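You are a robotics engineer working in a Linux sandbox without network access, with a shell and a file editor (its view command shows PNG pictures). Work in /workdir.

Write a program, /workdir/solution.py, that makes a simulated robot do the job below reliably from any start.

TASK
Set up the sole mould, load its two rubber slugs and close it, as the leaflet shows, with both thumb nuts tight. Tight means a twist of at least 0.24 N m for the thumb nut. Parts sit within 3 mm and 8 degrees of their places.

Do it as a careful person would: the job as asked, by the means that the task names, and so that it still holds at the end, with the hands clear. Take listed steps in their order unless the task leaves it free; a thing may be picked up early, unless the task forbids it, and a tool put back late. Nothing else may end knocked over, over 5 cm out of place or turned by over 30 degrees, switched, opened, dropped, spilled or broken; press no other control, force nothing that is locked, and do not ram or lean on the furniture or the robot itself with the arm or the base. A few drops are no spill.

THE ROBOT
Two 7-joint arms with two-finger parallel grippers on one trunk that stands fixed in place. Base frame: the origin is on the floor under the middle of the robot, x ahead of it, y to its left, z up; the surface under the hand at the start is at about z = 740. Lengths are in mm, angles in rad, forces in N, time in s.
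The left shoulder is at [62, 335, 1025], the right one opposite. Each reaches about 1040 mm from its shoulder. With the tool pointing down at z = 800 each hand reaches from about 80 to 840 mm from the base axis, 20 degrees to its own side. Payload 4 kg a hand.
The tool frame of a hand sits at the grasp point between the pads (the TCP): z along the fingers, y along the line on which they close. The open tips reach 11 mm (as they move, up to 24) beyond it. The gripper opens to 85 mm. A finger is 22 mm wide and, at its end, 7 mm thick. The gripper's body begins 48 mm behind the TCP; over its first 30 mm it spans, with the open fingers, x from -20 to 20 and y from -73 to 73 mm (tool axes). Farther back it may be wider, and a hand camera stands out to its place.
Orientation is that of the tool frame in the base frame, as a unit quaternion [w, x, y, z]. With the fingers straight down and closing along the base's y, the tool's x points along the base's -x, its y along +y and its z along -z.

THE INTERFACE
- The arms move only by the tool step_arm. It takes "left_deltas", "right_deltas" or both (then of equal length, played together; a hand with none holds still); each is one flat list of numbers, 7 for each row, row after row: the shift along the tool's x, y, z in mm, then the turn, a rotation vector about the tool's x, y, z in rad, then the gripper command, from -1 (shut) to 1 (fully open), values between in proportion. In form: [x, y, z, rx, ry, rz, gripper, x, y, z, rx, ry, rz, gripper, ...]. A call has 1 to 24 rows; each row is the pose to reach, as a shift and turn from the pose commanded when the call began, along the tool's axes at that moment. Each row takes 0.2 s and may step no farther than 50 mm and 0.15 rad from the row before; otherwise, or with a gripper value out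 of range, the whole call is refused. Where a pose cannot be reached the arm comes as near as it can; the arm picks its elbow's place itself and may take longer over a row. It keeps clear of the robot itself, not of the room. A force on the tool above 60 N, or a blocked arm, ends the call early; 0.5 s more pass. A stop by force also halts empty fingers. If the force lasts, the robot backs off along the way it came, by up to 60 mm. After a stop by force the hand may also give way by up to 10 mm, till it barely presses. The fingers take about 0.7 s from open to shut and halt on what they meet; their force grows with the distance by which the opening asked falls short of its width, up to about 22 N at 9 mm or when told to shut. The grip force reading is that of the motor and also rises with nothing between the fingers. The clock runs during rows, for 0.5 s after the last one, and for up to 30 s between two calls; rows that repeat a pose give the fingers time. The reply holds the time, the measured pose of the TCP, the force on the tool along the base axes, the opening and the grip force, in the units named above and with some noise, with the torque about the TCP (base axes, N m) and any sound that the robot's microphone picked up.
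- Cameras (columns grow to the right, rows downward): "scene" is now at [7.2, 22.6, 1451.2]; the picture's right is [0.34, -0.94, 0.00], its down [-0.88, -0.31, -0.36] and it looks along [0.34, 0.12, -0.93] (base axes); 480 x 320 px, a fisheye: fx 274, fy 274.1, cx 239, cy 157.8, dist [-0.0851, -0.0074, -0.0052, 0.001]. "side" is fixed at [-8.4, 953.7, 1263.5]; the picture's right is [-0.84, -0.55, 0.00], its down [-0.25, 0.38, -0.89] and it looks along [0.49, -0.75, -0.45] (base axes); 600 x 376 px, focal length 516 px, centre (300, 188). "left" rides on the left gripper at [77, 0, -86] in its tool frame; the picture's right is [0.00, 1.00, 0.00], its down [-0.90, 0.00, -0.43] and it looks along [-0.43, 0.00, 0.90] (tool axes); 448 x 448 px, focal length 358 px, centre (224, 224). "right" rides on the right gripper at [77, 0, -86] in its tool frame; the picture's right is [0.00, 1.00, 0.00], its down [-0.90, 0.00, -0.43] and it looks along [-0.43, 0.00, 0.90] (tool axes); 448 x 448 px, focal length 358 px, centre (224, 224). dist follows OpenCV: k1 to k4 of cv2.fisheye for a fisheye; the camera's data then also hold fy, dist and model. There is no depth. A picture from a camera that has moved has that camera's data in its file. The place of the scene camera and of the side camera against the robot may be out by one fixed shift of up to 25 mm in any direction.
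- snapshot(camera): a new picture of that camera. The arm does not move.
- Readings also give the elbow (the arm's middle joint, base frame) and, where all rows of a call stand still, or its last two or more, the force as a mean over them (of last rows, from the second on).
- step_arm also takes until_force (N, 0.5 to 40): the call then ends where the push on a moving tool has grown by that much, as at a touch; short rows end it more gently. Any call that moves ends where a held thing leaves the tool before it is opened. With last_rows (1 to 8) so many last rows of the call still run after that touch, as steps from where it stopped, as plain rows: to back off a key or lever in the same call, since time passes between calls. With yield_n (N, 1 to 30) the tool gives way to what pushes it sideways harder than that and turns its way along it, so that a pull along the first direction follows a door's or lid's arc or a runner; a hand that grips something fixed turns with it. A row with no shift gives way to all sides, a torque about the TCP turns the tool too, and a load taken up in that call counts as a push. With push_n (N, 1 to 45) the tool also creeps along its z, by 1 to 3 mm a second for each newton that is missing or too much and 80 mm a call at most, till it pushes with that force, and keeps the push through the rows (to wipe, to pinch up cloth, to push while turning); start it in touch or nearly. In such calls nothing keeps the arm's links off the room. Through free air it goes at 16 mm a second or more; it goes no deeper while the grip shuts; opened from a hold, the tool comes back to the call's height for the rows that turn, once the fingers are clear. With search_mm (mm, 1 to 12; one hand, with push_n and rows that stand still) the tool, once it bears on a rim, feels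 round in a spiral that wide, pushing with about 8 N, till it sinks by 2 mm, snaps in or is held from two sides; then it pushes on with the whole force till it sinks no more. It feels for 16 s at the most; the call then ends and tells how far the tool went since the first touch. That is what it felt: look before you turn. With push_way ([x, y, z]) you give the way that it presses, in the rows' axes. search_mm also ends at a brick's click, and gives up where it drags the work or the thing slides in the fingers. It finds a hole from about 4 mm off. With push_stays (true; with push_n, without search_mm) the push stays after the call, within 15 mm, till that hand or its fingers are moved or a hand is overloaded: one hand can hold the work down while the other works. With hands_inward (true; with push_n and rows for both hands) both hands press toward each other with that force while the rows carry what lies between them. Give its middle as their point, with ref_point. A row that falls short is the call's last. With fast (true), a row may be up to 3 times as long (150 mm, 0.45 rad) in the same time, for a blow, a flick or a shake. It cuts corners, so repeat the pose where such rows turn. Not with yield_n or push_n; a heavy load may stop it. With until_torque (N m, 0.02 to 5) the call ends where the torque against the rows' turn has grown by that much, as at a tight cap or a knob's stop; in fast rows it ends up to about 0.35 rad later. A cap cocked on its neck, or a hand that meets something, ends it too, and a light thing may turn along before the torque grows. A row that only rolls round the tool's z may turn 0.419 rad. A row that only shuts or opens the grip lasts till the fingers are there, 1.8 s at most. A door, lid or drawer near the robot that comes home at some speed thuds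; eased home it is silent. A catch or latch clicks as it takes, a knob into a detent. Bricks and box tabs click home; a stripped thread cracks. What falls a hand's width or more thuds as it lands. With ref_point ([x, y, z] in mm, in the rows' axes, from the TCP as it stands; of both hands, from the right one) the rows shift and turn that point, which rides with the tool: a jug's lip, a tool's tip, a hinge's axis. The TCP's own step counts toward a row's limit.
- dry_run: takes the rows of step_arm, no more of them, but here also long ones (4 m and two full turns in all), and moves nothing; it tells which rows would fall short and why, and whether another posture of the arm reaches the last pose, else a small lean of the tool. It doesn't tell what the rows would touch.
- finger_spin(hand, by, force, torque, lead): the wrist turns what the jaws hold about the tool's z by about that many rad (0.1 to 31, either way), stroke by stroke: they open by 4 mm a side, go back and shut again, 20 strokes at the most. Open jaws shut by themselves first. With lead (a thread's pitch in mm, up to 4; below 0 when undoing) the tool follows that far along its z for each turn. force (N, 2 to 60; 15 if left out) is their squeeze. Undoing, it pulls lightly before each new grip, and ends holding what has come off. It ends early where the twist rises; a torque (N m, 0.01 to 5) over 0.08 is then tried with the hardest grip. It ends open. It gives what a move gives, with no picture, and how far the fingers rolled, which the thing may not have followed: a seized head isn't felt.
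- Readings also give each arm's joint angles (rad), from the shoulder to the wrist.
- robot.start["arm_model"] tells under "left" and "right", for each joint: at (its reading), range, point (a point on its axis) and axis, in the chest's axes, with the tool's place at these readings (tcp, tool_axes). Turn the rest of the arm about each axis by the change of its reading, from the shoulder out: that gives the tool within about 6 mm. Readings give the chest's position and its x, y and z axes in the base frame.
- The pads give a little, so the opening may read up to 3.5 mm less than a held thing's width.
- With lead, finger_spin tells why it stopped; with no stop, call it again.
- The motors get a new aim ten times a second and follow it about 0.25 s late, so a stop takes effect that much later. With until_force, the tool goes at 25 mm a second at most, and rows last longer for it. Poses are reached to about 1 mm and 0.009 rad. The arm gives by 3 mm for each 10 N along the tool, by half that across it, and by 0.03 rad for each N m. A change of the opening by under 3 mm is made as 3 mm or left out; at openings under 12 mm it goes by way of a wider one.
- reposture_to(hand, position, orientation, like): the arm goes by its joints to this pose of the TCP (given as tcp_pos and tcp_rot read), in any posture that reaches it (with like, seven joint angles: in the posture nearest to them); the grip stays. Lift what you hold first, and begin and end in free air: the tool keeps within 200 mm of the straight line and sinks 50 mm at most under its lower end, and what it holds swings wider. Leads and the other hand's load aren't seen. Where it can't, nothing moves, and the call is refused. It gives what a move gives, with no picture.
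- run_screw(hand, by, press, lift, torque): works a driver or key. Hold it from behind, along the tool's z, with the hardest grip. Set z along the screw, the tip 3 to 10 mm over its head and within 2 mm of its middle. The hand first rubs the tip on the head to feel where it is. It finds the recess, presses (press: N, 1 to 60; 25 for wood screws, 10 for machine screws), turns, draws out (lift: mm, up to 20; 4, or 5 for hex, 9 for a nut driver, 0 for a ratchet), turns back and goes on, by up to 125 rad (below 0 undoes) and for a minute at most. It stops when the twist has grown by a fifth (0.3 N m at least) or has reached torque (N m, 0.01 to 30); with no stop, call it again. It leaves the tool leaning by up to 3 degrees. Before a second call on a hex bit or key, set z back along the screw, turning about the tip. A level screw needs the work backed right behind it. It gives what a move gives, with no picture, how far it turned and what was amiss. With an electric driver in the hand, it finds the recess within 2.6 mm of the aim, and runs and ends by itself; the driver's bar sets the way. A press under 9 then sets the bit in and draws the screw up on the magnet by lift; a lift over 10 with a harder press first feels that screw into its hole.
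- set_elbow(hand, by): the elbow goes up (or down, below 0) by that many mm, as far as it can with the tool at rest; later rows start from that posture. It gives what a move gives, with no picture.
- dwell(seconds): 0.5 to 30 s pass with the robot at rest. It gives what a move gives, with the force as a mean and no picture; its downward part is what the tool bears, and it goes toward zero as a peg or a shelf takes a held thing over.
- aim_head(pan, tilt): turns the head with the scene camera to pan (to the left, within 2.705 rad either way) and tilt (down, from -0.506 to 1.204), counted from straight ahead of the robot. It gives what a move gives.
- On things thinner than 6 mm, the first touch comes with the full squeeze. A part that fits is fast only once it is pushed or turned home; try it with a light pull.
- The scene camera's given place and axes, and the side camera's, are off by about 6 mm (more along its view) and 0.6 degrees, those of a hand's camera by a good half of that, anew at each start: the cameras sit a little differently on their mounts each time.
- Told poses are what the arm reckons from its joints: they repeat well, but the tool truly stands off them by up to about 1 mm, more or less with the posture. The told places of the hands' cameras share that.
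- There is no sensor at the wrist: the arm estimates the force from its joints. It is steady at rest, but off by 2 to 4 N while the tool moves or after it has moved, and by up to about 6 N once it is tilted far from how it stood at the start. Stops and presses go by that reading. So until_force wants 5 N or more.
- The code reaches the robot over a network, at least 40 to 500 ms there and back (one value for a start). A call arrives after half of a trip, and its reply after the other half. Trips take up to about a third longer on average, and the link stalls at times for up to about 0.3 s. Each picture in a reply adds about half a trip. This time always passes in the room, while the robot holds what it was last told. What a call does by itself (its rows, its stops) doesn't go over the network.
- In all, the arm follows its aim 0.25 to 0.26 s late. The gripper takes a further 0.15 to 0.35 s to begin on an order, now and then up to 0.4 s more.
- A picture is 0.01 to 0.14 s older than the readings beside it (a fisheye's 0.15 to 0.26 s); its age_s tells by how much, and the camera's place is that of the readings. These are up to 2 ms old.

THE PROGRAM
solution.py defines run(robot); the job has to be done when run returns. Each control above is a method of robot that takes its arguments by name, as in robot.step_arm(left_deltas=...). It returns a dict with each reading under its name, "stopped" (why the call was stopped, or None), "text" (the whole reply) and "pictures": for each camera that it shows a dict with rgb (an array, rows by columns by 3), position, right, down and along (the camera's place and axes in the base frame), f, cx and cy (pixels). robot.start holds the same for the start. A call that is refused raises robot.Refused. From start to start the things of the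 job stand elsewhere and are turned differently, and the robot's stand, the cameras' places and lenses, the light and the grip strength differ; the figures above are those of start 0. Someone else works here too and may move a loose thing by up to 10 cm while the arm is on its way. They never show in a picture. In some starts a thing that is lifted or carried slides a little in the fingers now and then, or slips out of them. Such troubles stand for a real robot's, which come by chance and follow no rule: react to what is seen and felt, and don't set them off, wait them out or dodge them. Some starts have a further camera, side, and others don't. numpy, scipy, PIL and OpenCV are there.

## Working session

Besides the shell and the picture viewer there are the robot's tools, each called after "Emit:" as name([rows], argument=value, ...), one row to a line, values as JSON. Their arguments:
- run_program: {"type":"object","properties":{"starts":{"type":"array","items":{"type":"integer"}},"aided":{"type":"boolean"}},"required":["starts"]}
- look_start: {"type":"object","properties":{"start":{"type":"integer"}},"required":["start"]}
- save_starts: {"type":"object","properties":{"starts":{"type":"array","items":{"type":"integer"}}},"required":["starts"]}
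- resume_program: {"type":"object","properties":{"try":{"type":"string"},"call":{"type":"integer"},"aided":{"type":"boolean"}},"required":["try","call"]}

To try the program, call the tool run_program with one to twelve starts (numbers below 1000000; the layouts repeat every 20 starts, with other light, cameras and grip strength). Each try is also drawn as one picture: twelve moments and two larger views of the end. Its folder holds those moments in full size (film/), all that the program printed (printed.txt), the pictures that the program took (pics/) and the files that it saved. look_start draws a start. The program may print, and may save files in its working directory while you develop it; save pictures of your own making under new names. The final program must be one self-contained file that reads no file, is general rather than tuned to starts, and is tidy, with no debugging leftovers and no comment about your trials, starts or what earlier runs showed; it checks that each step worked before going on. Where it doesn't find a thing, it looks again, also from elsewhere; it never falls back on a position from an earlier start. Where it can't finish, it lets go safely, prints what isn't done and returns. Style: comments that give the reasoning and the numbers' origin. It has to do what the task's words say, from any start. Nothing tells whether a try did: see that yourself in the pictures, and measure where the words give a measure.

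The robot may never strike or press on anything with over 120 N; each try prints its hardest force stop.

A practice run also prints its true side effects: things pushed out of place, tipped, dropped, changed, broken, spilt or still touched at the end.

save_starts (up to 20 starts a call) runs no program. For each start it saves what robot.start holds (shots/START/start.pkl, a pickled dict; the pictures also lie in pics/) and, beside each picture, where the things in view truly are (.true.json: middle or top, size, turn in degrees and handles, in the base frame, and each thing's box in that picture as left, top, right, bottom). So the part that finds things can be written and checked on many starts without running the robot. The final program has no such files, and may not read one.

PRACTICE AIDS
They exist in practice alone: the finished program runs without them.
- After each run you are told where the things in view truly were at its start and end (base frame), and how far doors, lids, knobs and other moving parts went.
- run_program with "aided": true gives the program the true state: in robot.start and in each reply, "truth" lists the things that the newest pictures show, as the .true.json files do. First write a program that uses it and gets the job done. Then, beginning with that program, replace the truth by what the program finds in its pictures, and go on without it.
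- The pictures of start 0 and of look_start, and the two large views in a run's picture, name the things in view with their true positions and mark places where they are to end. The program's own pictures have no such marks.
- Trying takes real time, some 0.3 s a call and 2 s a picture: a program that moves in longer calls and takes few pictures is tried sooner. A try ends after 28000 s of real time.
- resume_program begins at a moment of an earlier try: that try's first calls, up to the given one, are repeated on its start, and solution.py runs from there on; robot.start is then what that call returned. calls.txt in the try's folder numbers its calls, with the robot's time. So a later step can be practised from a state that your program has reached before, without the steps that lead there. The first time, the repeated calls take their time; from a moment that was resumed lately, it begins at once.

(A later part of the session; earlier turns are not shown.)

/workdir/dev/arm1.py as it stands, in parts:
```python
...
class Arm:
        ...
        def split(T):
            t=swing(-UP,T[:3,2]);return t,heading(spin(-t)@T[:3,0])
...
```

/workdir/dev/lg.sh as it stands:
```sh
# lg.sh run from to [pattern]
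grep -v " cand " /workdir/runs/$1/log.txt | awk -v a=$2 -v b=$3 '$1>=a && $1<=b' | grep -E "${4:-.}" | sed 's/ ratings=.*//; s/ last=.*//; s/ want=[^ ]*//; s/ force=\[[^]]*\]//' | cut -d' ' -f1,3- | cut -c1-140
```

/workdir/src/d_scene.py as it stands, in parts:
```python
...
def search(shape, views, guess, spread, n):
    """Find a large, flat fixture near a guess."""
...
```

Emit:
run_program(starts=[300,301,302,303,304,305,306,307,308,309])

```text
start 300: the program ran to its end; ended at 1543 s after 567 calls; force stops 0; side effects: none; picture: runs/026_start300/film.png
truly, at the start (base frame, mm): guide pin middle [575.0, 26.0, 778.0], turned -90.0 degrees; guide pin middle [575.0, -38.0, 778.0], turned -90.0 degrees; guide pin middle [575.0, -102.0, 778.0], turned -90.0 degrees; guide pin middle [575.0, -166.0, 778.0], turned -90.0 degrees; core pin middle [315.0, 152.0, 752.0], turned 12.0 degrees; core pin middle [442.0, -261.0, 752.0], turned 88.0 degrees; core pin middle [520.0, -102.0, 761.0], turned -90.0 degrees; core pin middle [503.0, -166.0, 761.0], turned 116.0 degrees; heel tread plate middle [447.0, 15.0, 754.0], turned -90.0 degrees; size insert middle [383.0, -36.0, 754.0], turned 167.0 degrees; toe tread plate middle [448.0, -153.0, 754.0], turned -90.0 degrees; rubber slug middle [325.0, 196.0, 747.0], turned -110.0 degrees; rubber slug middle [356.0, 138.0, 747.0], turned -167.0 degrees; red cavity half middle [328.0, 447.0, 762.0], turned -90.0 degrees; silver cavity half middle [412.0, 496.0, 762.0], turned -89.0 degrees; mould lid middle [525.0, 498.0, 778.0], turned -89.0 degrees
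truly, at the end (base frame, mm): guide pin middle [450.0, 146.0, 777.0], turned -80.0 degrees; guide pin middle [530.0, 146.0, 777.0], turned -90.0 degrees; guide pin middle [530.0, 294.0, 777.0], turned -101.0 degrees; guide pin middle [450.0, 294.0, 777.0], turned -121.0 degrees; core pin middle [491.0, 199.0, 776.0], turned 19.0 degrees; core pin middle [491.0, 286.0, 776.0], turned 91.0 degrees; core pin middle [490.0, 241.0, 776.0], turned -97.0 degrees; core pin middle [495.0, 156.0, 776.0], turned 114.0 degrees; heel tread plate middle [490.0, 265.0, 769.0], turned -90.0 degrees; size insert middle [489.0, 220.0, 769.0], turned -90.0 degrees; toe tread plate middle [491.0, 175.0, 769.0], turned -90.0 degrees; rubber slug middle [490.0, 178.0, 781.0], turned -113.0 degrees; rubber slug middle [490.0, 264.0, 781.0], turned -166.0 degrees; red cavity half middle [463.0, 220.0, 777.0], turned -90.0 degrees; silver cavity half middle [517.0, 219.0, 777.0], turned -90.0 degrees; mould lid middle [489.0, 221.0, 812.0], turned -90.0 degrees
The mould is loaded and closed, and both thumb nuts are tight.

start 301: the program ran to its end; ended at 1984 s after 610 calls; force stops 0; side effects: none; picture: runs/026_start301/film.png
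truly, at the start (base frame, mm): guide pin middle [575.0, 76.0, 778.0], turned -90.0 degrees; guide pin middle [575.0, 12.0, 778.0], turned -90.0 degrees; guide pin middle [575.0, -52.0, 778.0], turned -90.0 degrees; guide pin middle [575.0, -116.0, 778.0], turned -90.0 degrees; core pin middle [302.0, 72.0, 761.0], turned -88.0 degrees; core pin middle [759.0, 0.0, 752.0], turned 171.0 degrees; core pin middle [520.0, -52.0, 761.0], turned -90.0 degrees; core pin middle [520.0, -116.0, 761.0], turned -90.0 degrees; heel tread plate middle [364.0, 62.0, 754.0], turned 12.0 degrees; size insert middle [460.0, 35.0, 754.0], turned 30.0 degrees; toe tread plate middle [448.0, -103.0, 754.0], turned -90.0 degrees; rubber slug middle [602.0, 210.0, 747.0], turned -8.0 degrees; rubber slug middle [372.0, 197.0, 747.0], turned -1.0 degrees; red cavity half middle [367.0, 604.0, 762.0], turned 97.0 degrees; silver cavity half middle [445.0, 557.0, 762.0], turned -91.0 degrees; mould lid middle [558.0, 555.0, 778.0], turned -91.0 degrees
truly, at the end (base frame, mm): guide pin middle [530.0, 197.0, 777.0], turned -104.0 degrees; guide pin middle [530.0, 344.0, 777.0], turned -103.0 degrees; guide pin middle [450.0, 197.0, 777.0], turned -84.0 degrees; guide pin middle [450.0, 344.0, 777.0], turned -90.0 degrees; core pin middle [495.0, 205.0, 776.0], turned -39.0 degrees; heel tread plate middle [489.0, 315.0, 769.0], turned -90.0 degrees; size insert middle [489.0, 270.0, 769.0], turned -90.0 degrees; toe tread plate middle [490.0, 225.0, 769.0], turned -89.0 degrees; rubber slug middle [490.0, 313.0, 781.0], turned -4.0 degrees; rubber slug middle [490.0, 227.0, 781.0], turned 3.0 degrees; red cavity half middle [463.0, 271.0, 777.0], turned -90.0 degrees; silver cavity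 half middle [517.0, 270.0, 777.0], turned -90.0 degrees; mould lid middle [489.0, 270.0, 812.0], turned -90.0 degrees; clamp collar middle [490.0, 377.0, 803.0], turned 94.0 degrees; clamp collar middle [489.0, 165.0, 803.0], turned 134.0 degrees; thumb nut middle [490.0, 164.0, 816.0], turned -120.0 degrees
The mould is loaded and closed, and both thumb nuts are tight.

start 302: the program ran to its end; ended at 1599 s after 577 calls; force stops 0; side effects: none; picture: runs/026_start302/film.png
truly, at the start (base frame, mm): guide pin middle [525.0, 26.0, 778.0], turned -90.0 degrees; guide pin middle [525.0, -38.0, 778.0], turned -90.0 degrees; guide pin middle [525.0, -102.0, 778.0], turned -90.0 degrees; guide pin middle [525.0, -166.0, 778.0], turned -90.0 degrees; core pin middle [534.0, 150.0, 752.0], turned -76.0 degrees; core pin middle [227.0, 29.0, 752.0], turned 92.0 degrees; core pin middle [470.0, -102.0, 761.0], turned -90.0 degrees; core pin middle [470.0, -166.0, 761.0], turned -90.0 degrees; heel tread plate middle [397.0, 15.0, 754.0], turned -90.0 degrees; size insert middle [398.0, -67.0, 754.0], turned -90.0 degrees; toe tread plate middle [398.0, -153.0, 754.0], turned -90.0 degrees; rubber slug middle [261.0, 223.0, 747.0], turned -23.0 degrees; rubber slug middle [311.0, 180.0, 747.0], turned -85.0 degrees; red cavity half middle [274.0, 406.0, 762.0], turned -100.0 degrees; silver cavity half middle [362.0, 512.0, 762.0], turned -92.0 degrees; mould lid middle [494.0, 586.0, 777.0], turned -87.0 degrees
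truly, at the end (base frame, mm): guide pin middle [400.0, 146.0, 777.0], turned -106.0 degrees; guide pin middle [480.0, 146.0, 777.0], turned -85.0 degrees; guide pin middle [480.0, 294.0, 777.0], turned -98.0 degrees; guide pin middle [400.0, 294.0, 777.0], turned -89.0 degrees; core pin middle [440.0, 199.0, 776.0], turned -77.0 degrees; core pin middle [440.0, 286.0, 776.0], turned 103.0 degrees; core pin middle [440.0, 242.0, 776.0], turned -90.0 degrees; heel tread plate middle [440.0, 265.0, 769.0], turned -90.0 degrees; size insert middle [440.0, 220.0, 769.0], turned -90.0 degrees; toe tread plate middle [441.0, 175.0, 769.0], turned -90.0 degrees; rubber slug middle [440.0, 177.0, 781.0], turned -25.0 degrees; rubber slug middle [441.0, 264.0, 781.0], turned -120.0 degrees; red cavity half middle [413.0, 219.0, 777.0], turned -90.0 degrees; silver cavity half middle [467.0, 219.0, 777.0], turned -90.0 degrees; mould lid middle [440.0, 220.0, 812.0], turned -90.0 degrees; clamp collar middle [440.0, 326.0, 803.0], turned -52.0 degrees
the fingers did not get round the collar; trying again
the collar is not where it was; trying again
The mould is loaded and closed, and both thumb nuts are tight.

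start 303: the program ran to its end; ended at 1763 s after 595 calls; force stops 0; side effects: none; picture: runs/026_start303/film.png
truly, at the start (base frame, mm): guide pin middle [575.0, -124.0, 778.0], turned -90.0 degrees; guide pin middle [575.0, -188.0, 778.0], turned -90.0 degrees; guide pin middle [575.0, -252.0, 778.0], turned -90.0 degrees; guide pin middle [575.0, -316.0, 778.0], turned -90.0 degrees; core pin middle [588.0, 36.0, 752.0], turned -86.0 degrees; core pin middle [520.0, -379.0, 752.0], turned -150.0 degrees; core pin middle [499.0, -291.0, 761.0], turned -47.0 degrees; core pin middle [520.0, -316.0, 761.0], turned -90.0 degrees; heel tread plate middle [448.0, -135.0, 754.0], turned -90.0 degrees; size insert middle [448.0, -217.0, 754.0], turned -90.0 degrees; toe tread plate middle [448.0, -303.0, 754.0], turned -90.0 degrees; rubber slug middle [588.0, -23.0, 747.0], turned -168.0 degrees; rubber slug middle [328.0, -271.0, 756.0], turned -23.0 degrees; red cavity half middle [324.0, 357.0, 762.0], turned -91.0 degrees; silver cavity half middle [409.0, 355.0, 762.0], turned -91.0 degrees; mould lid middle [556.0, 430.0, 777.0], turned -116.0 degrees
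truly, at the end (base frame, mm): guide pin middle [530.0, -4.0, 777.0], turned -84.0 degrees; guide pin middle [450.0, 144.0, 777.0], turned -92.0 degrees; guide pin middle [530.0, 144.0, 777.0], turned -97.0 degrees; guide pin middle [450.0, -4.0, 777.0], turned -79.0 degrees; core pin middle [496.0, 5.0, 776.0], turned -81.0 degrees; core pin middle [491.0, 49.0, 776.0], turned -156.0 degrees; core pin middle [491.0, 93.0, 776.0], turned -50.0 degrees; heel tread plate middle [490.0, 116.0, 769.0], turned -90.0 degrees; size insert middle [490.0, 70.0, 769.0], turned -90.0 degrees; toe tread plate middle [491.0, 25.0, 769.0], turned -90.0 degrees; rubber slug middle [490.0, 113.0, 781.0], turned 161.0 degrees; rubber slug middle [490.0, 26.0, 781.0], turned -24.0 degrees; red cavity half middle [463.0, 70.0, 777.0], turned -90.0 degrees; silver cavity half middle [517.0, 70.0, 777.0], turned -90.0 degrees; mould lid middle [490.0, 70.0, 812.0], turned -90.0 degrees; clamp collar middle [490.0, 176.0, 803.0], turned -110.0 degrees
The mould is loaded and closed, and both thumb nuts are tight.

start 304: the program ran to its end; ended at 1586 s after 585 calls; force stops 0; side effects: none; picture: runs/026_start304/film.png
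truly, at the start (base frame, mm): guide pin middle [575.0, -74.0, 778.0], turned -90.0 degrees; guide pin middle [575.0, -138.0, 778.0], turned -90.0 degrees; guide pin middle [575.0, -202.0, 778.0], turned -90.0 degrees; guide pin middle [575.0, -266.0, 778.0], turned -90.0 degrees; core pin middle [761.0, -279.0, 752.0], turned -151.0 degrees; core pin middle [376.0, -287.0, 761.0], turned -96.0 degrees; core pin middle [540.0, -202.0, 761.0], turned -94.0 degrees; core pin middle [520.0, -266.0, 761.0], turned -90.0 degrees; heel tread plate middle [346.0, 168.0, 745.0], turned -76.0 degrees; size insert middle [435.0, -108.0, 754.0], turned 47.0 degrees; toe tread plate middle [448.0, -253.0, 754.0], turned -90.0 degrees; rubber slug middle [291.0, 52.0, 747.0], turned 130.0 degrees; rubber slug middle [360.0, -217.0, 756.0], turned -150.0 degrees; red cavity half middle [353.0, 484.0, 762.0], turned -91.0 degrees; silver cavity half middle [430.0, 396.0, 762.0], turned -89.0 degrees; mould lid middle [543.0, 399.0, 778.0], turned -89.0 degrees
truly, at the end (base frame, mm): guide pin middle [450.0, 46.0, 777.0], turned -102.0 degrees; guide pin middle [450.0, 194.0, 777.0], turned -87.0 degrees; guide pin middle [530.0, 194.0, 777.0], turned -91.0 degrees; guide pin middle [530.0, 46.0, 777.0], turned -99.0 degrees; core pin middle [491.0, 187.0, 776.0], turned -148.0 degrees; core pin middle [494.0, 55.0, 776.0], turned -58.0 degrees; core pin middle [489.0, 100.0, 776.0], turned -97.0 degrees; core pin middle [490.0, 143.0, 776.0], turned -92.0 degrees; heel tread plate middle [490.0, 166.0, 769.0], turned -90.0 degrees; size insert middle [490.0, 120.0, 769.0], turned -90.0 degrees; toe tread plate middle [490.0, 75.0, 769.0], turned -90.0 degrees; rubber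 slug middle [489.0, 77.0, 781.0], turned 167.0 degrees; rubber slug middle [490.0, 163.0, 781.0], turned -147.0 degrees; red cavity half middle [463.0, 121.0, 777.0], turned -90.0 degrees; silver cavity half middle [516.0, 120.0, 777.0], turned -90.0 degrees; mould lid middle [490.0, 120.0, 812.0], turned -90.0 degrees
The mould is loaded and closed, and both thumb nuts are tight.

start 305: the program ran to its end; ended at 1471 s after 560 calls; force stops 0; side effects: none; picture: runs/026_start305/film.png
truly, at the start (base frame, mm): guide pin middle [525.0, -124.0, 778.0], turned -90.0 degrees; guide pin middle [525.0, -188.0, 778.0], turned -90.0 degrees; guide pin middle [525.0, -252.0, 778.0], turned -90.0 degrees; guide pin middle [525.0, -316.0, 778.0], turned -90.0 degrees; core pin middle [540.0, -26.0, 752.0], turned -114.0 degrees; core pin middle [275.0, -182.0, 761.0], turned 170.0 degrees; core pin middle [490.0, -303.0, 761.0], turned 34.0 degrees; core pin middle [451.0, -321.0, 761.0], turned 167.0 degrees; heel tread plate middle [297.0, 158.0, 745.0], turned 47.0 degrees; size insert middle [398.0, -217.0, 754.0], turned -90.0 degrees; toe tread plate middle [371.0, -296.0, 754.0], turned -33.0 degrees; rubber slug middle [257.0, -265.0, 756.0], turned 53.0 degrees; rubber slug middle [534.0, 70.0, 747.0], turned -1.0 degrees; red cavity half middle [273.0, 317.0, 762.0], turned 80.0 degrees; silver cavity half middle [375.0, 360.0, 762.0], turned -90.0 degrees; mould lid middle [488.0, 360.0, 778.0], turned -90.0 degrees
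truly, at the end (base frame, mm): guide pin middle [400.0, 144.0, 777.0], turned -95.0 degrees; guide pin middle [400.0, -4.0, 777.0], turned -94.0 degrees; guide pin middle [480.0, 144.0, 777.0], turned -79.0 degrees; guide pin middle [480.0, -4.0, 777.0], turned -103.0 degrees; core pin middle [440.0, 92.0, 776.0], turned -114.0 degrees; core pin middle [440.0, 136.0, 776.0], turned 176.0 degrees; core pin middle [445.0, 5.0, 776.0], turned 77.0 degrees; core pin middle [440.0, 49.0, 776.0], turned 168.0 degrees; heel tread plate middle [439.0, 115.0, 769.0], turned -90.0 degrees; size insert middle [439.0, 70.0, 769.0], turned -90.0 degrees; toe tread plate middle [440.0, 25.0, 769.0], turned -90.0 degrees; rubber slug middle [440.0, 27.0, 781.0], turned 19.0 degrees; rubber slug middle [441.0, 113.0, 781.0], turned -46.0 degrees; red cavity half middle [414.0, 71.0, 777.0], turned -90.0 degrees; silver cavity half middle [467.0, 70.0, 777.0], turned -90.0 degrees; mould lid middle [440.0, 70.0, 812.0], turned -90.0 degrees
The mould is loaded and closed, and both thumb nuts are tight.

start 306: the program ran to its end; ended at 1529 s after 601 calls; force stops 0; side effects: none; picture: runs/026_start306/film.png
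truly, at the start (base frame, mm): guide pin middle [575.0, 76.0, 778.0], turned -90.0 degrees; guide pin middle [575.0, 12.0, 778.0], turned -90.0 degrees; guide pin middle [575.0, -52.0, 778.0], turned -90.0 degrees; guide pin middle [575.0, -116.0, 778.0], turned -90.0 degrees; core pin middle [362.0, -18.0, 761.0], turned -16.0 degrees; core pin middle [697.0, -207.0, 752.0], turned -120.0 degrees; core pin middle [520.0, -52.0, 761.0], turned -90.0 degrees; core pin middle [520.0, -116.0, 761.0], turned -90.0 degrees; heel tread plate middle [725.0, -95.0, 745.0], turned -95.0 degrees; size insert middle [468.0, -20.0, 754.0], turned -66.0 degrees; toe tread plate middle [448.0, -103.0, 754.0], turned -90.0 degrees; rubber slug middle [351.0, 297.0, 747.0], turned -46.0 degrees; rubber slug middle [478.0, -208.0, 747.0], turned -43.0 degrees; red cavity half middle [356.0, 539.0, 762.0], turned -87.0 degrees; silver cavity half middle [439.0, 559.0, 762.0], turned -86.0 degrees; mould lid middle [589.0, 611.0, 776.0], turned 90.0 degrees
truly, at the end (base frame, mm): 
the guide pin left the fingers; trying again
The mould is loaded and closed, and both thumb nuts are tight.

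start 307: the program ran to its end; ended at 1659 s after 640 calls; force stops 0; side effects: none; picture: runs/026_start307/film.png
truly, at the start (base frame, mm): guide pin middle [625.0, -24.0, 778.0], turned -90.0 degrees; guide pin middle [625.0, -88.0, 778.0], turned -90.0 degrees; guide pin middle [625.0, -152.0, 778.0], turned -90.0 degrees; guide pin middle [625.0, -216.0, 778.0], turned -90.0 degrees; core pin middle [651.0, 167.0, 752.0], turned -38.0 degrees; core pin middle [438.0, 123.0, 752.0], turned 150.0 degrees; core pin middle [570.0, -152.0, 761.0], turned -90.0 degrees; core pin middle [570.0, -216.0, 761.0], turned -90.0 degrees; heel tread plate middle [415.0, -81.0, 754.0], turned 111.0 degrees; size insert middle [521.0, -128.0, 754.0], turned -117.0 degrees; toe tread plate middle [498.0, -203.0, 754.0], turned -90.0 degrees; rubber slug middle [424.0, -244.0, 756.0], turned -127.0 degrees; rubber slug middle [764.0, -210.0, 747.0], turned -37.0 degrees; red cavity half middle [345.0, 533.0, 761.0], turned -87.0 degrees; silver cavity half middle [468.0, 489.0, 762.0], turned 84.0 degrees; mould lid middle [648.0, 503.0, 775.0], turned -2.0 degrees
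truly, at the end (base frame, mm): guide pin middle [500.0, 244.0, 777.0], turned -105.0 degrees; guide pin middle [500.0, 96.0, 777.0], turned -98.0 degrees; guide pin middle [580.0, 96.0, 777.0], turned -87.0 degrees; guide pin middle [580.0, 244.0, 777.0], turned -95.0 degrees; core pin middle [540.0, 193.0, 776.0], turned 150.0 degrees; heel tread plate middle [540.0, 215.0, 769.0], turned -90.0 degrees; size insert middle [540.0, 170.0, 769.0], turned -90.0 degrees; toe tread plate middle [541.0, 125.0, 769.0], turned -89.0 degrees; rubber slug middle [540.0, 126.0, 781.0], turned -116.0 degrees; rubber slug middle [540.0, 213.0, 781.0], turned -5.0 degrees; red cavity half middle [513.0, 171.0, 777.0], turned -90.0 degrees; silver cavity half middle [567.0, 169.0, 777.0], turned -90.0 degrees; mould lid middle [540.0, 170.0, 812.0], turned -90.0 degrees; clamp collar middle [540.0, 276.0, 803.0], turned 52.0 degrees; clamp collar middle [539.0, 64.0, 803.0], turned 102.0 degrees; thumb nut middle [540.0, 276.0, 816.0], turned 102.0 degrees
the slug is not where it was; trying again
the red half left the fingers; trying again
The mould is loaded and closed, and both thumb nuts are tight.

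start 308: the program ran to its end; ended at 1819 s after 605 calls; force stops 0; side effects: none; picture: runs/026_start308/film.png
truly, at the start (base frame, mm): guide pin middle [525.0, -74.0, 778.0], turned -90.0 degrees; guide pin middle [525.0, -138.0, 778.0], turned -90.0 degrees; guide pin middle [525.0, -202.0, 778.0], turned -90.0 degrees; guide pin middle [525.0, -266.0, 778.0], turned -90.0 degrees; core pin middle [297.0, 172.0, 752.0], turned 33.0 degrees; core pin middle [579.0, -296.0, 752.0], turned 29.0 degrees; core pin middle [470.0, -202.0, 761.0], turned -90.0 degrees; core pin middle [470.0, -266.0, 761.0], turned -90.0 degrees; heel tread plate middle [299.0, 65.0, 745.0], turned -152.0 degrees; size insert middle [372.0, -198.0, 754.0], turned -107.0 degrees; toe tread plate middle [411.0, -288.0, 754.0], turned -72.0 degrees; rubber slug middle [317.0, 220.0, 747.0], turned 65.0 degrees; rubber slug middle [239.0, -8.0, 747.0], turned -60.0 degrees; red cavity half middle [278.0, 400.0, 762.0], turned -92.0 degrees; silver cavity half middle [363.0, 397.0, 762.0], turned -92.0 degrees; mould lid middle [476.0, 394.0, 778.0], turned -92.0 degrees
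truly, at the end (base frame, mm): guide pin middle [480.0, 46.0, 777.0], turned -91.0 degrees; guide pin middle [400.0, 194.0, 777.0], turned -93.0 degrees; guide pin middle [400.0, 46.0, 777.0], turned -108.0 degrees; guide pin middle [480.0, 194.0, 777.0], turned -79.0 degrees; core pin middle [439.0, 142.0, 776.0], turned 33.0 degrees; heel tread plate middle [439.0, 165.0, 769.0], turned -91.0 degrees; size insert middle [440.0, 120.0, 769.0], turned -90.0 degrees; toe tread plate middle [440.0, 75.0, 769.0], turned -90.0 degrees; rubber slug middle [440.0, 164.0, 781.0], turned 67.0 degrees; rubber slug middle [440.0, 78.0, 781.0], turned -57.0 degrees; red cavity half middle [413.0, 120.0, 777.0], turned -90.0 degrees; silver cavity half middle [466.0, 120.0, 777.0], turned -91.0 degrees; mould lid middle [441.0, 120.0, 812.0], turned -90.0 degrees; clamp collar middle [439.0, 14.0, 803.0], turned 46.0 degrees; clamp collar middle [440.0, 227.0, 803.0], turned -154.0 degrees; thumb nut middle [440.0, 14.0, 816.0], turned -46.0 degrees
The mould is loaded and closed, and both thumb nuts are tight.

start 309: the program ran to its end; ended at 1488 s after 594 calls; force stops 0; side effects: none; picture: runs/026_start309/film.png
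truly, at the start (base frame, mm): guide pin middle [575.0, 26.0, 778.0], turned -90.0 degrees; guide pin middle [575.0, -38.0, 778.0], turned -90.0 degrees; guide pin middle [575.0, -102.0, 778.0], turned -90.0 degrees; guide pin middle [575.0, -166.0, 778.0], turned -90.0 degrees; core pin middle [599.0, 188.0, 752.0], turned -10.0 degrees; core pin middle [569.0, 78.0, 745.0], turned 0.0 degrees; core pin middle [520.0, -102.0, 761.0], turned -90.0 degrees; core pin middle [520.0, -166.0, 761.0], turned -90.0 degrees; heel tread plate middle [312.0, 64.0, 754.0], turned -114.0 degrees; size insert middle [461.0, -89.0, 754.0], turned -76.0 degrees; toe tread plate middle [448.0, -153.0, 754.0], turned -90.0 degrees; rubber slug middle [625.0, 127.0, 747.0], turned 83.0 degrees; rubber slug middle [354.0, 157.0, 747.0], turned 171.0 degrees; red cavity half middle [324.0, 413.0, 762.0], turned 81.0 degrees; silver cavity half middle [425.0, 510.0, 762.0], turned -90.0 degrees; mould lid middle [536.0, 590.0, 777.0], turned -80.0 degrees
truly, at the end (base frame, mm): guide pin middle [450.0, 146.0, 777.0], turned -97.0 degrees; guide pin middle [530.0, 146.0, 777.0], turned -89.0 degrees; guide pin middle [450.0, 294.0, 777.0], turned -101.0 degrees; guide pin middle [530.0, 294.0, 777.0], turned -111.0 degrees; core pin middle [491.0, 242.0, 776.0], turned -13.0 degrees; heel tread plate middle [490.0, 265.0, 769.0], turned -90.0 degrees; size insert middle [489.0, 220.0, 769.0], turned -90.0 degrees; toe tread plate middle [490.0, 175.0, 769.0], turned -90.0 degrees; rubber slug middle [490.0, 263.0, 781.0], turned 61.0 degrees; rubber slug middle [490.0, 177.0, 781.0], turned 177.0 degrees; red cavity half middle [463.0, 219.0, 777.0], turned -90.0 degrees;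 silver cavity half middle [517.0, 219.0, 777.0], turned -90.0 degrees; mould lid middle [490.0, 220.0, 812.0], turned -90.0 degrees; clamp collar middle [490.0, 114.0, 803.0], turned 26.0 degrees; clamp collar middle [490.0, 325.0, 803.0], turned -150.0 degrees; thumb nut middle [490.0, 114.0, 816.0], turned -63.0 degrees
The mould is loaded and closed, and both thumb nuts are tight.
```

```bash
cd /workdir; ls runs/026_start306 runs/026_start306/film; cat dev/t62.py; for s in 300 301 302 303 304 305 306 307 308 309; do python3 dev/t62.py 026_start$s | cut -c1-260; done
```

```text
runs/026_start306:
calls.txt
film
film.png
log.txt
notes.pkl
pics
printed.txt
replies.pkl
solution.py

runs/026_start306/film:
00_0s.png
01_40s.png
02_79s.png
03_126s.png
04_217s.png
05_300s.png
06_474s.png
07_657s.png
08_865s.png
09_1011s.png
10_1283s.png
11_1529s.png
exec(open('/workdir/dev/lib.py').read())
R=replies(sys.argv[1])
for i,(n,kw,o) in enumerate(R):
    if n=='finger_spin':
        h=kw['hand'];print(i,h,o['fingers rolled'],o['strokes'],(o['stopped'] or '')[:110],o[h+'_tcp_pos'],o[h+'_wrist_torque'],o[h+'_contact_force'],round(o['time_s']-R[i-1][2]['time_s']),{k:o[k] for k in o if k.startswith(('stops so','taken','stopped')) and k!='stopped'})
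for n,kw,o in R[::-1]:
    if o.get('truth'):
        for t in o['truth']:
            if any(k in t['name'] for k in('nut','lid','collar','base')): print({k:v for k,v in t.items() if k not in('box','handles','size')})
        break
507 left 14.992 6  [490.3, 326.3, 838.0] [-0.07, -0.12, -0.05] [-0.5, 1.2, 0.7] 64 {}
514 left 14.312 6  [490.7, 114.5, 838.8] [-0.1, -0.29, 0.06] [-0.6, 0.8, -0.5] 63 {}
522 left 14.992 6  [490.5, 326.3, 834.0] [-0.12, -0.27, 0.06] [-0.1, 0.9, 0.1] 65 {}
529 left 14.992 6  [490.5, 114.8, 835.4] [0.02, -0.28, -0.03] [0.1, -0.3, 0.6] 64 {}
535 left 8.325 6 the twist at the wrist rose to the torque asked for [490.6, 326.8, 831.2] [0.07, -0.16, -0.08] [-0.7, -0.9, -0.3] 55 {}
541 left 6.231 8 it turns too hard, or the strokes slip, at about 0.34 N m [490.6, 114.5, 832.9] [0.05, -0.07, 0.0] [0.0, -0.4, -0.9] 64 {}
547 left 3.595 6 the twist at the wrist rose to the torque asked for [490.2, 327.0, 831.7] [-0.06, -0.11, -0.01] [1.0, 0.5, 0.7] 38 {}
554 left 0.017 2 the twist at the wrist rose to the torque asked for [490.1, 113.6, 833.2] [0.15, -0.25, -0.08] [-0.9, -1.4, 0.6] 14 {}
560 left 0.035 2 the twist at the wrist rose to the torque asked for [490.4, 326.6, 832.0] [-0.09, -0.01, 0.0] [0.5, 0.5, -0.3] 14 {}
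507 left 14.992 6  [489.6, 376.1, 838.6] [-0.42, -0.02, 0.01] [0.4, 2.0, -0.3] 64 {}
514 left 14.312 6  [490.0, 164.4, 838.6] [-0.19, -0.01, 0.13] [0.4, 0.5, -1.0] 64 {}
522 left 14.992 6  [489.4, 376.2, 834.9] [-0.46, -0.13, 0.07] [-0.4, 2.2, 1.0] 65 {}
530 left 14.992 6  [489.6, 164.3, 834.5] [-0.17, -0.06, 0.11] [0.9, 1.1, 0.7] 64 {}
541 left 7.679 5 the twist at the wrist rose to the torque asked for [489.8, 376.5, 832.9] [-0.07, -0.25, -0.09] [-1.3, -0.5, -0.6] 44 {}
551 left 8.936 6 the twist at the wrist rose to the torque asked for [489.8, 164.6, 832.9] [-0.21, -0.21, 0.04] [-0.1, 0.8, -0.8] 54 {}
557 left 5.986 5 the twist at the wrist rose to the torque asked for [489.8, 376.0, 831.5] [-0.46, -0.36, -0.09] [-1.4, 2.3, 0.7] 48 {}
563 left 12.252 8  [489.9, 164.4, 832.8] [-0.39, -0.05, 0.17] [0.4, 1.8, 0.0] 80 {}
570 left 8.517 7 the twist at the wrist rose to the torque asked for [490.4, 376.8, 832.5] [-0.27, -0.31, -0.04] [-2.0, 1.0, -0.5] 60 {}
577 left 9.32 6 the twist at the wrist rose to the torque asked for [489.8, 163.8, 832.6] [-0.24, -0.2, -0.09] [-0.8, 1.3, 0.3] 64 {}
583 left 7.103 7  [489.5, 375.9, 831.7] [-0.14, -0.21, 0.05] [-1.0, 1.0, 2.1] 69 {}
589 left 12.915 5  [489.4, 164.2, 832.0] [-0.34, -0.1, 0.16] [0.1, 1.0, 0.1] 60 {}
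598 left 6.894 5 the twist at the wrist rose to the torque asked for [489.8, 377.5, 832.7] [-0.24, -0.08, 0.14] [-0.4, 1.1, 0.1] 45 {}
606 left 3.927 4 the twist at the wrist rose to the torque asked for [490.2, 164.8, 832.6] [-0.39, 0.03, 0.13] [0.4, 2.1, 1.3] 32 {}
508 left 14.992 6  [439.4, 326.1, 837.4] [-0.2, 0.24, 0.11] [1.1, 1.1, -0.4] 64 {}
515 left 14.486 6  [439.6, 114.1, 838.6] [-0.24, 0.35, 0.1] [1.7, 2.6, -0.6] 64 {}
523 left 14.992 6  [439.2, 325.6, 834.7] [-0.06, 0.15, 0.12] [1.2, 1.4, 0.9] 64 {}
529 left 14.992 6  [439.5, 114.1, 835.0] [-0.13, 0.16, 0.03] [0.5, 1.9, 0.2] 64 {}
536 left 8.639 5 the twist at the wrist rose to the torque asked for [439.6, 326.0, 832.1] [-0.21, 0.11, 0.1] [1.6, 1.3, -1.7] 47 {}
545 left 8.203 7  [440.1, 113.3, 833.0] [-0.25, 0.18, -0.01] [0.7, 2.2, 0.2] 59 {}
553 left 0.017 2 the twist at the wrist rose to the torque asked for [439.5, 326.1, 832.4] [0.0, -0.05, 0.02] [-1.0, 1.3, -0.8] 12 {}
559 left 0.017 2 the twist at the wrist rose to the torque asked for [439.6, 114.0, 831.8] [0.14, 0.09, 0.05] [0.4, 0.7, -1.0] 12 {}
565 left 0.017 2 the twist at the wrist rose to the torque asked for [439.6, 326.7, 832.6] [-0.38, -0.07, -0.05] [-0.2, 3.0, -0.7] 14 {}
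572 left 0.017 2 the twist at the wrist rose to the torque asked for [439.9, 114.8, 831.9] [-0.03, -0.18, 0.12] [-0.5, 1.2, -1.0] 13 {}
515 left 14.992 6  [490.7, 175.7, 839.1] [0.08, -0.15, 0.11] [-1.3, -0.9, -1.0] 65 {}
521 left 14.992 6  [490.2, -36.3, 839.8] [-0.02, -0.26, 0.11] [-1.9, -0.2, -1.4] 64 {}
529 left 14.486 6  [490.3, 175.7, 834.9] [-0.29, -0.26, 0.14] [-1.7, 0.8, 0.7] 64 {}
543 right 14.992 6  [490.1, -36.2, 834.5] [0.19, -0.09, -0.02] [-1.1, -1.8, -1.4] 64 {}
552 left 9.233 6 the twist at the wrist rose to the torque asked for [490.4, 175.7, 832.9] [-0.02, -0.06, 0.18] [-0.6, -0.7, -0.3] 54 {}
558 left 8.081 5 the twist at the wrist rose to the torque asked for [490.1, -36.4, 833.1] [-0.14, -0.45, 0.11] [-2.4, 0.1, -0.3] 44 {}
565 left 9.913 6  [490.1, 175.3, 832.8] [-0.34, -0.09, 0.15] [-0.6, 1.4, -1.2] 64 {}
572 left 0.681 2 the twist at the wrist rose to the torque asked for [490.7, -36.2, 832.1] [-0.32, -0.18, 0.06] [-1.0, 1.1, -2.0] 14 {}
578 left 5.009 5 the twist at the wrist rose to the torque asked for [490.6, 176.9, 832.6] [-0.2, -0.37, 0.04] [-2.1, -0.1, 0.3] 47 {}
585 left 3.072 5 the twist at the wrist rose to the torque asked for [490.4, -36.4, 832.6] [-0.07, 0.13, 0.11] [1.0, -0.3, -1.4] 39 {}
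591 left 6.336 9 the twist at the wrist rose to the torque asked for [490.3, 175.8, 832.7] [-0.22, -0.26, 0.23] [-2.0, 0.6, 0.7] 73 {}
524 left 14.992 6  [489.8, 226.4, 838.4] [-0.05, -0.12, 0.06] [-1.4, -0.8, 0.7] 64 {}
533 left 14.992 6  [489.9, 14.0, 838.3] [-0.02, -0.16, 0.05] [-1.5, -0.1, -0.6] 66 {}
539 left 14.992 6  [489.9, 225.8, 833.8] [0.09, -0.27, 0.1] [-1.7, -0.6, 0.7] 64 {}
550 right 14.992 6  [489.6, 14.9, 832.2] [-0.21, 0.07, -0.15] [-0.1, 1.6, 0.3] 64 {}
561 left 7.871 4 the twist at the wrist rose to the torque asked for [490.7, 226.4, 830.9] [0.0, -0.06, 0.03] [-1.4, -0.2, 1.6] 34 {}
568 left 8.36 5 the twist at the wrist rose to the torque asked for [489.6, 14.0, 832.7] [-0.13, -0.14, 0.09] [-1.1, 0.8, 1.8] 54 {}
574 left 0.035 2 the twist at the wrist rose to the torque asked for [490.2, 225.9, 832.1] [0.06, -0.31, 0.12] [-2.9, -0.3, 0.2] 12 {}
582 left 0.035 2 the twist at the wrist rose to the torque asked for [491.4, 12.9, 832.9] [0.09, 0.02, 0.05] [-1.0, -1.5, 1.2] 12 {}
497 left 14.992 6  [440.6, 176.6, 838.1] [-0.26, -0.01, 0.14] [0.0, 2.1, -0.1] 64 {}
506 left 14.992 6  [441.0, -35.9, 837.5] [-0.36, -0.02, -0.06] [0.1, 1.1, 1.3] 64 {}
514 left 14.992 6  [440.3, 177.0, 834.8] [0.01, -0.26, 0.11] [0.4, 0.4, 0.4] 65 {}
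521 left 14.992 6  [440.2, -35.1, 835.8] [-0.04, -0.03, 0.08] [0.9, 1.3, 0.2] 65 {}
528 left 8.709 5 the twist at the wrist rose to the torque asked for [440.4, 176.6, 832.5] [-0.2, -0.12, 0.19] [0.0, 1.4, -0.1] 45 {}
534 left 7.749 5 the twist at the wrist rose to the torque asked for [440.9, -35.0, 833.0] [-0.16, 0.07, 0.09] [1.1, 1.8, 0.5] 45 {}
541 left 2.478 4 the twist at the wrist rose to the torque asked for [440.1, 177.3, 832.5] [-0.13, -0.14, 0.1] [0.3, 0.5, -0.7] 27 {}
548 left 0.017 2 the twist at the wrist rose to the torque asked for [440.9, -35.9, 832.8] [-0.06, 0.06, 0.27] [1.1, 2.1, 0.3] 12 {}
554 left 0.367 2 the twist at the wrist rose to the torque asked for [440.4, 177.3, 831.9] [-0.15, -0.13, 0.05] [0.1, 1.2, 0.7] 14 {}
545 left 14.992 6  [489.0, 376.4, 838.1] [-0.23, 0.07, 0.11] [-0.7, 1.6, 0.3] 65 {}
551 left 14.992 6  [489.4, 163.8, 839.3] [-0.18, 0.16, 0.11] [0.5, 1.2, 0.7] 64 {}
561 left 14.992 6  [489.5, 375.6, 834.6] [-0.13, 0.31, 0.11] [1.0, 0.7, 0.5] 64 {}
569 left 14.992 6  [488.8, 164.2, 834.8] [-0.01, 0.25, 0.18] [0.3, 0.4, 1.1] 63 {}
576 left 8.395 5 the twist at the wrist rose to the torque asked for [489.4, 375.5, 832.6] [-0.06, 0.25, 0.0] [0.4, 1.0, 0.8] 45 {}
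583 left 7.54 5 the twist at the wrist rose to the torque asked for [489.6, 164.0, 832.5] [-0.21, 0.23, 0.18] [1.0, 1.0, 0.5] 44 {}
589 left 0.017 2 the twist at the wrist rose to the torque asked for [489.0, 375.5, 832.0] [-0.31, 0.12, 0.2] [0.0, 2.6, -1.0] 12 {}
595 left 0.017 2 the twist at the wrist rose to the torque asked for [489.0, 163.9, 832.6] [0.06, 0.3, 0.29] [0.2, 0.3, 1.1] 12 {}
581 left 14.992 6  [540.4, 276.3, 839.3] [-0.08, -0.29, 0.03] [-1.0, -0.2, -1.1] 64 {}
590 left 14.992 6  [540.1, 64.2, 839.1] [-0.47, -0.07, 0.04] [0.1, 1.8, -0.8] 65 {}
599 left 14.992 6  [540.0, 276.4, 833.8] [-0.18, 0.2, 0.03] [1.6, 1.3, -0.6] 64 {}
607 left 14.992 6  [540.5, 63.9, 835.1] [-0.14, 0.14, 0.04] [0.9, 0.5, -1.6] 64 {}
614 left 8.046 5 the twist at the wrist rose to the torque asked for [540.1, 276.1, 832.5] [-0.15, 0.03, -0.1] [1.5, 0.6, -0.9] 45 {}
621 left 8.168 5 the twist at the wrist rose to the torque asked for [540.5, 63.6, 833.1] [-0.33, 0.32, -0.05] [2.9, 1.2, -0.9] 54 {}
628 left 0.017 2 the twist at the wrist rose to the torque asked for [540.5, 275.6, 833.2] [-0.27, 0.19, 0.03] [2.1, 0.9, -1.1] 12 {}
634 left 0.035 2 the twist at the wrist rose to the torque asked for [540.3, 63.6, 832.7] [-0.33, 0.15, 0.04] [1.9, 2.2, -1.0] 13 {}
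530 left 14.992 6  [440.0, 225.6, 838.8] [-0.39, 0.0, 0.15] [0.0, 2.8, -1.3] 64 {}
537 left 14.486 6  [439.4, 14.2, 838.8] [-0.04, 0.12, -0.1] [0.3, 0.0, -1.3] 64 {}
545 left 14.992 6  [439.7, 225.1, 835.2] [0.06, 0.07, 0.06] [0.8, -0.2, 0.3] 64 {}
551 left 14.992 6  [440.0, 13.6, 835.2] [0.05, 0.12, 0.1] [0.4, -0.4, -0.6] 64 {}
558 left 8.552 5 the twist at the wrist rose to the torque asked for [439.8, 225.5, 832.7] [-0.19, 0.12, 0.08] [0.6, 0.7, 0.8] 46 {}
565 left 5.358 5 it turns too hard, or the strokes slip, at about 0.29 N m [439.5, 13.5, 833.1] [-0.04, 0.25, 0.08] [1.4, 0.6, 0.7] 46 {}
571 left 6.754 7 the twist at the wrist rose to the torque asked for [439.9, 225.5, 832.3] [-0.05, 0.27, 0.07] [-0.1, 0.1, 0.0] 57 {}
578 left 7.208 10  [439.7, 13.3, 831.7] [0.11, 0.09, 0.06] [0.0, 0.2, -1.6] 84 {}
586 left 10.21 8  [439.3, 225.7, 832.6] [0.11, 0.13, 0.08] [1.2, -0.5, -0.4] 70 {}
592 left 0.035 2 the twist at the wrist rose to the torque asked for [439.5, 13.0, 833.2] [-0.02, 0.05, 0.14] [0.2, 0.2, -0.4] 12 {}
598 left 0.0 2 the twist at the wrist rose to the torque asked for [439.4, 226.4, 831.6] [0.05, 0.15, 0.07] [1.0, -0.2, 0.7] 12 {}
539 left 14.992 6  [489.9, 325.5, 837.6] [0.28, 0.39, 0.04] [1.3, -2.2, 0.8] 65 {}
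546 left 14.835 6  [489.4, 113.6, 837.2] [0.07, 0.36, 0.0] [1.0, 0.1, 0.2] 64 {}
554 left 14.992 6  [490.0, 325.1, 835.2] [0.16, 0.39, 0.03] [1.8, -0.8, -0.2] 65 {}
561 left 14.992 6  [488.9, 113.5, 833.9] [0.16, 0.49, 0.09] [2.0, -1.0, 1.4] 64 {}
568 left 7.749 5 the twist at the wrist rose to the torque asked for [490.3, 324.7, 832.7] [-0.03, 0.5, -0.06] [1.4, -0.3, 0.6] 46 {}
574 left 8.133 5 the twist at the wrist rose to the torque asked for [489.3, 113.1, 833.2] [0.27, 0.45, -0.12] [1.7, -1.6, 2.1] 45 {}
581 left 0.035 2 the twist at the wrist rose to the torque asked for [489.9, 325.6, 832.4] [0.2, 0.55, -0.11] [2.2, -1.2, 1.2] 13 {}
587 left 0.017 2 the twist at the wrist rose to the torque asked for [489.0, 112.9, 832.8] [0.18, 0.5, 0.12] [1.6, -1.5, -0.3] 12 {}
```

View /workdir/runs/026_start306/film.png

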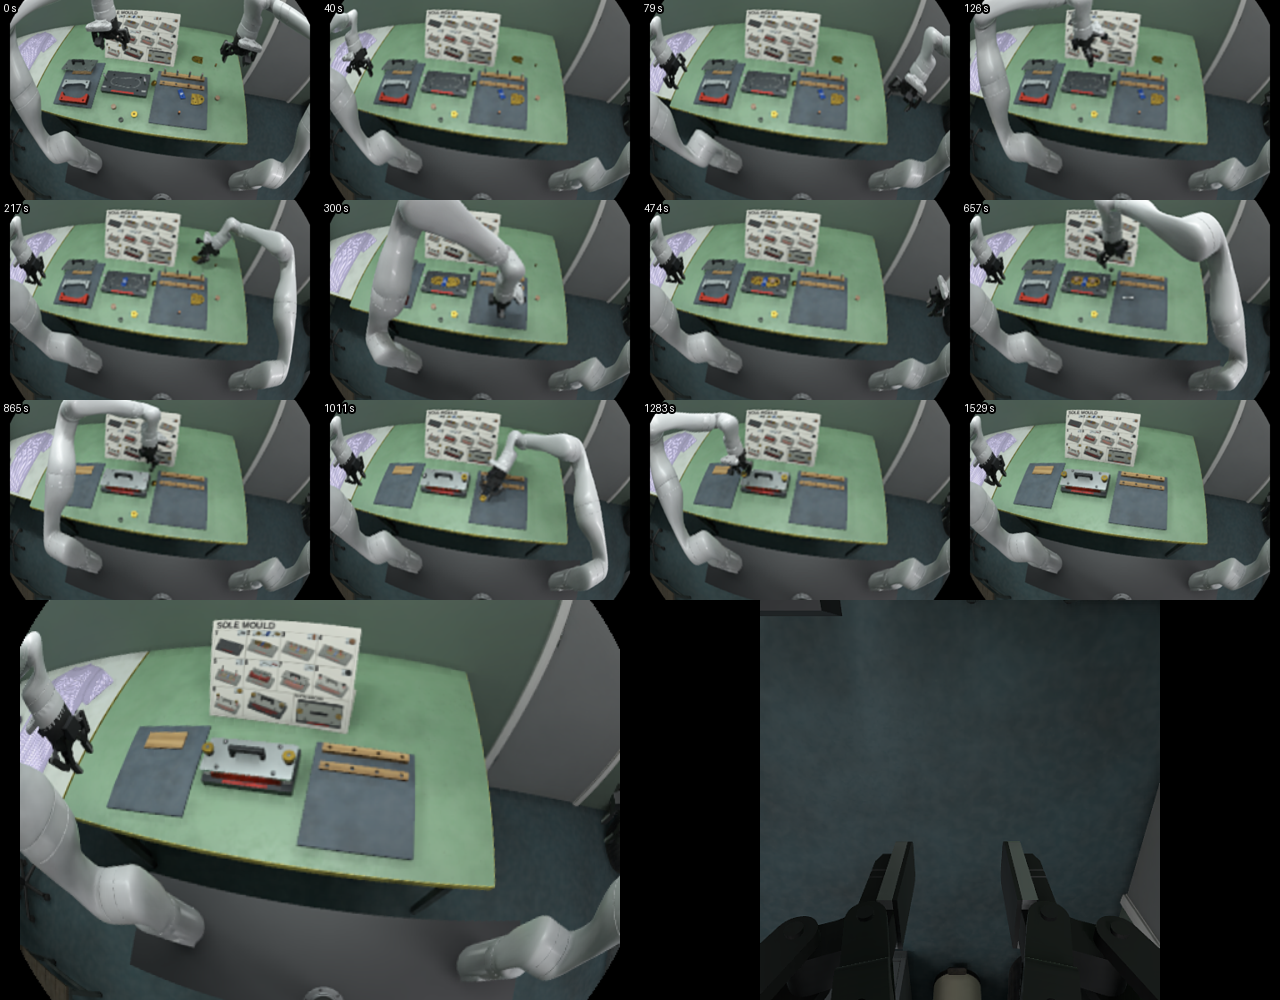

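```bash
cd /workdir; c=$(grep "did not get round" runs/026_start302/log.txt | cut -d' ' -f1); sh dev/lg.sh 026_start302 $((c-12)) $((c+32)) 'TROUBLE|measure|grasp|plan' | head -14; cat dev/tries.py | head -20; python3 dev/tries.py '026*' | head -20 | cut -c1-200; grep -h END runs/026*/log.txt
```

```text
417 plan left collar c3.4 p14 o16 seat[440.0 326.0]
419 measure collar s0.85 [282.9 279.3 745.0] t0 joint=0.85 moved=[-0.48 -0.03 0]
419 plan left collar c2.9 p14 o16 seat[440.0 326.0]
422 grasp collar s1.00 short=0.4 width=0
424 TROUBLE text=the fingers did not get round the collar
427 plan left collar c3.3 p14 o16 seat[440.0 326.0]
429 measure collar s0.02 [293.4 290.3 745.0] t0 joint=0.05 moved=[10.5 11.0 -0.01]
429 TROUBLE text=the collar is not where it was
440 measure collar s0.83 [242.3 200.2 745.0] t0 joint=0.83 moved=[0.28 0.72 0.01]
444 plan left collar c3.2 p14 o16 seat[440.0 326.0]
446 measure collar s0.84 [242.0 199.7 745.0] t0 joint=0.88 moved=[-0.29 -0.51 -0.02]
446 plan left collar c3.0 p14 o16 seat[440.0 326.0]
449 grasp collar s1.00 short=0.11 width=23.8
import re,sys,glob
for r in sorted(glob.glob('/workdir/runs/'+sys.argv[1])):
    o=[];cur=None
    for l in open(r+'/log.txt'):
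        w=l.split()
        if len(w)<3: continue
        if w[2]=='grasp': cur=[w[0],w[3],[]];o.append(cur)
        elif w[2]=='down' and cur: cur[2].append(float(re.search(r'err=\[\S+ \S+ (\S+)\]',l).group(1)))
    print(r[-11:],len(o),'; '.join(f"{a} {b} {' '.join(f'{x:.0f}' for x in c)}" for a,b,c in o if len(c)>1))
26_start300 20 
26_start301 20 118 toe 7 -0; 182 core 9 1
26_start302 21 
26_start303 21 
26_start304 20 115 toe 8 8 8 0
26_start305 20 
26_start306 22 
26_start307 21 135 toe 8 8 8 -1
26_start308 20 126 toe 8 8 8 -0
26_start309 22 408 red 9 -1
567 1543s END real=2109.5 cpu=61.1
610 1984s END real=2656.4 cpu=61.8
577 1599s END real=2102.5 cpu=60.4
595 1763s END real=2254.7 cpu=62.0
585 1586s END real=1984.9 cpu=61.4
560 1471s END real=2020.0 cpu=61.9
601 1529s END real=1998.2 cpu=67.7
640 1659s END real=2070.6 cpu=72.8
605 1819s END real=2388.3 cpu=66.4
594 1488s END real=2041.6 cpu=73.4
```

```bash
cd /workdir; python3 dev/tries.py '02[0-6]*' | cut -d' ' -f3- | tr ';' '\n' | sed 's/^ *//' | grep -v '^$' | cut -d' ' -f2- | sort | uniq -c | awk '{k=$2; $2=""; a[k]=a[k] "|" $0} END{for(k in a) print k ":" a[k]}' | cut -c1-900; for k in size heel toe core slug guide silver red lid collar thumb; do echo -n "$k $(cat runs/02[0-6]*/log.txt | grep -c " grasp $k") "; done; grep -h "seated toe\|seated heel\|seated size" runs/025*/log.txt | grep tru | python3 -c "
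import sys,re,numpy as np
D={}
for l in sys.stdin:
    D.setdefault(l.split()[3],[]).append([float(x) for x in re.search(r'off=\[(.*?)\]',l)[1].split()]+[float(x) for x in re.search(r'turn=\[(.*?)\]',l)[1].split()][2:])
for k,v in D.items(): print(k,len(v),np.median(v,0).round(2),np.std(v,0).round(2))"
```

```text
core:|1  9 -0|2  9 1
guide:|1  14 0|1  22 8 4 3 -0|1  28 1
red:|1  10 10 10 10 10 10 9 9 -1|1  10 10 10 10 10 9 9 9 -1|1  9 -1
lid:|1  12 -0|1  4 4 8 0
size:|1  7 -0|1  7 1
heel:|1  6 -0|1  6 -1|4  7 -0|1  7 0|1  7 6 6 7 -1|1  7 7 -0|1  8 0|2  8 7 -0|1  8 8 -0|1  8 8 6 8 -0
silver:|1  4 1|2  5 0
toe:|2  7 -0|1  7 0|4  8 -0|1  8 -1|2  8 8 8 -0|1  8 8 8 -1|1  8 8 8 0|1  9 8 8 -0
size 92 heel 87 toe 82 core 202 slug 90 guide 332 silver 46 red 47 lid 29 collar 31 thumb 32 size 39 [0.03 0.14 0.2  0.09] [0.32 0.33 0.39 0.31]
heel 34 [-0.44  0.18 -0.3  -0.06] [0.25 0.35 0.38 0.24]
toe 32 [0.25 0.26 0.02 0.  ] [0.25 0.35 0.39 0.27]
```

```bash
cd /workdir; python3 dev/tries.py '02[0-6]*' | grep -E "red 10|lid (12|4)|guide 22|heel 7 6|heel 8 8 6" | cut -c1-200; sh dev/lg.sh 026_start309 404 425 | cut -c1-150;  sh dev/lg.sh 026_start304 113 140 'down|load|mould|under' | cut -c1-150
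```

```text
21_start215 9 258 heel 8 8 6 8 -0
23_start225 30 97 heel 7 -0; 371 guide 14 0; 611 lid 12 -0
23_start227 11 101 heel 7 6 6 7 -1; 148 toe 8 -0
23_start228 25 488 lid 4 4 8 0
24_start244 20 437 silver 4 1; 539 red 10 10 10 10 10 9 9 9 -1; 609 red 10 10 10 10 10 10 9 9 -1
25_start254 14 282 guide 22 8 4 3 -0
405 measure red half s0.82 [324.5 412.8 762.0] t0 joint=0.89 moved=[0.24 0.32 0.84]
405 plan left red half c3.2 p14 o16 seat[463.0 219.0]
408 grasp red half s1.00 short=0.69 width=25.1
412 load red half s0.76 rated=[0.76 0.77] off=[0.05 0.59 0.04 0.23 0.04 -0.04]
412 mould base s0.00 n=0 off=[-0.07 0.11 0 0]
414 near err=[-0.83 0.22 -0.48]
415 down err=[0.87 1.0 9.3] width=25.1
416 load red half s0.76 rated=[0.49 0.76] off=[-0.18 -0.06 -0.1 0 4.4 -0.58]
416 mould base s0.67 n=24 off=[0.3 0.11 -0 -0.04]
416 under low=3.1 high=15.9
418 load red half s0.76 rated=[0.76 0.76] off=[-0.14 0.02 0.05 0.03 0.02 0.05]
418 mould base s0.71 n=27 off=[0.15 0.09 0.01 -0.1]
419 near err=[0.81 -1.0 -29.3]
420 down err=[-0.19 -0.03 -0.79] width=25.1
425 mould base s0.70 n=37 off=[0.12 0.52 -0.03 -0.07]
425 seated red half s0.80 off=[1.2 0.1 -0.71] turn=[0.22 0.18 0.04]
118 load toe plate s0.90 rated=[0.9 0.9] off=[-0.21 -0.11 0.11 -0.1 -0.08 -0.07]
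118 mould base s0.78 n=101 off=[-0.8 0.87 -0.11 0.08]
121 down err=[0.12 -0.1 8.1] width=59.1
122 load toe plate s0.92 rated=[0.44 0.92] off=[-0.16 0 1.5 -0.1 5.4 0.03]
122 mould base s0.75 n=101 off=[-0.95 0.75 -0.07 0.08]
122 under low=3.3 high=9.7
124 load toe plate s0.92 rated=[0.92 0.92] off=[-0.01 -0.01 0.02 -0.05 -0 -0.03]
124 mould base s0.77 n=112 off=[-0.86 0.96 0.19 0.11]
128 down err=[0.7 0.29 8.2] width=59.1
129 load toe plate s0.92 rated=[0.45 0.92] off=[0.02 0.01 1.3 -0.04 4.8 0.11]
129 mould base s0.81 n=100 off=[-0.96 0.72 -0.01 0.1]
129 under low=4.6 high=9.7
131 load toe plate s0.91 rated=[0.91 0.91] off=[0.01 -0.02 -0 -0.03 -0.01 -0.01]
131 mould base s0.80 n=101 off=[-0.88 0.92 -0.07 0.12]
135 down err=[-0.61 0.02 8.4] width=59.1
136 load toe plate s0.91 rated=[0.46 0.91] off=[0.22 0 0.97 -0.05 4.3 0.06]
136 mould base s0.79 n=96 off=[-0.99 0.76 -0.11 0.16]
136 under low=5.2 high=9.7
138 load toe plate s0.91 rated=[0.91 0.91] off=[0.02 0 -0.01 -0.01 0.03 -0]
138 mould base s0.79 n=96 off=[-0.99 0.8 -0.03 0.16]
```

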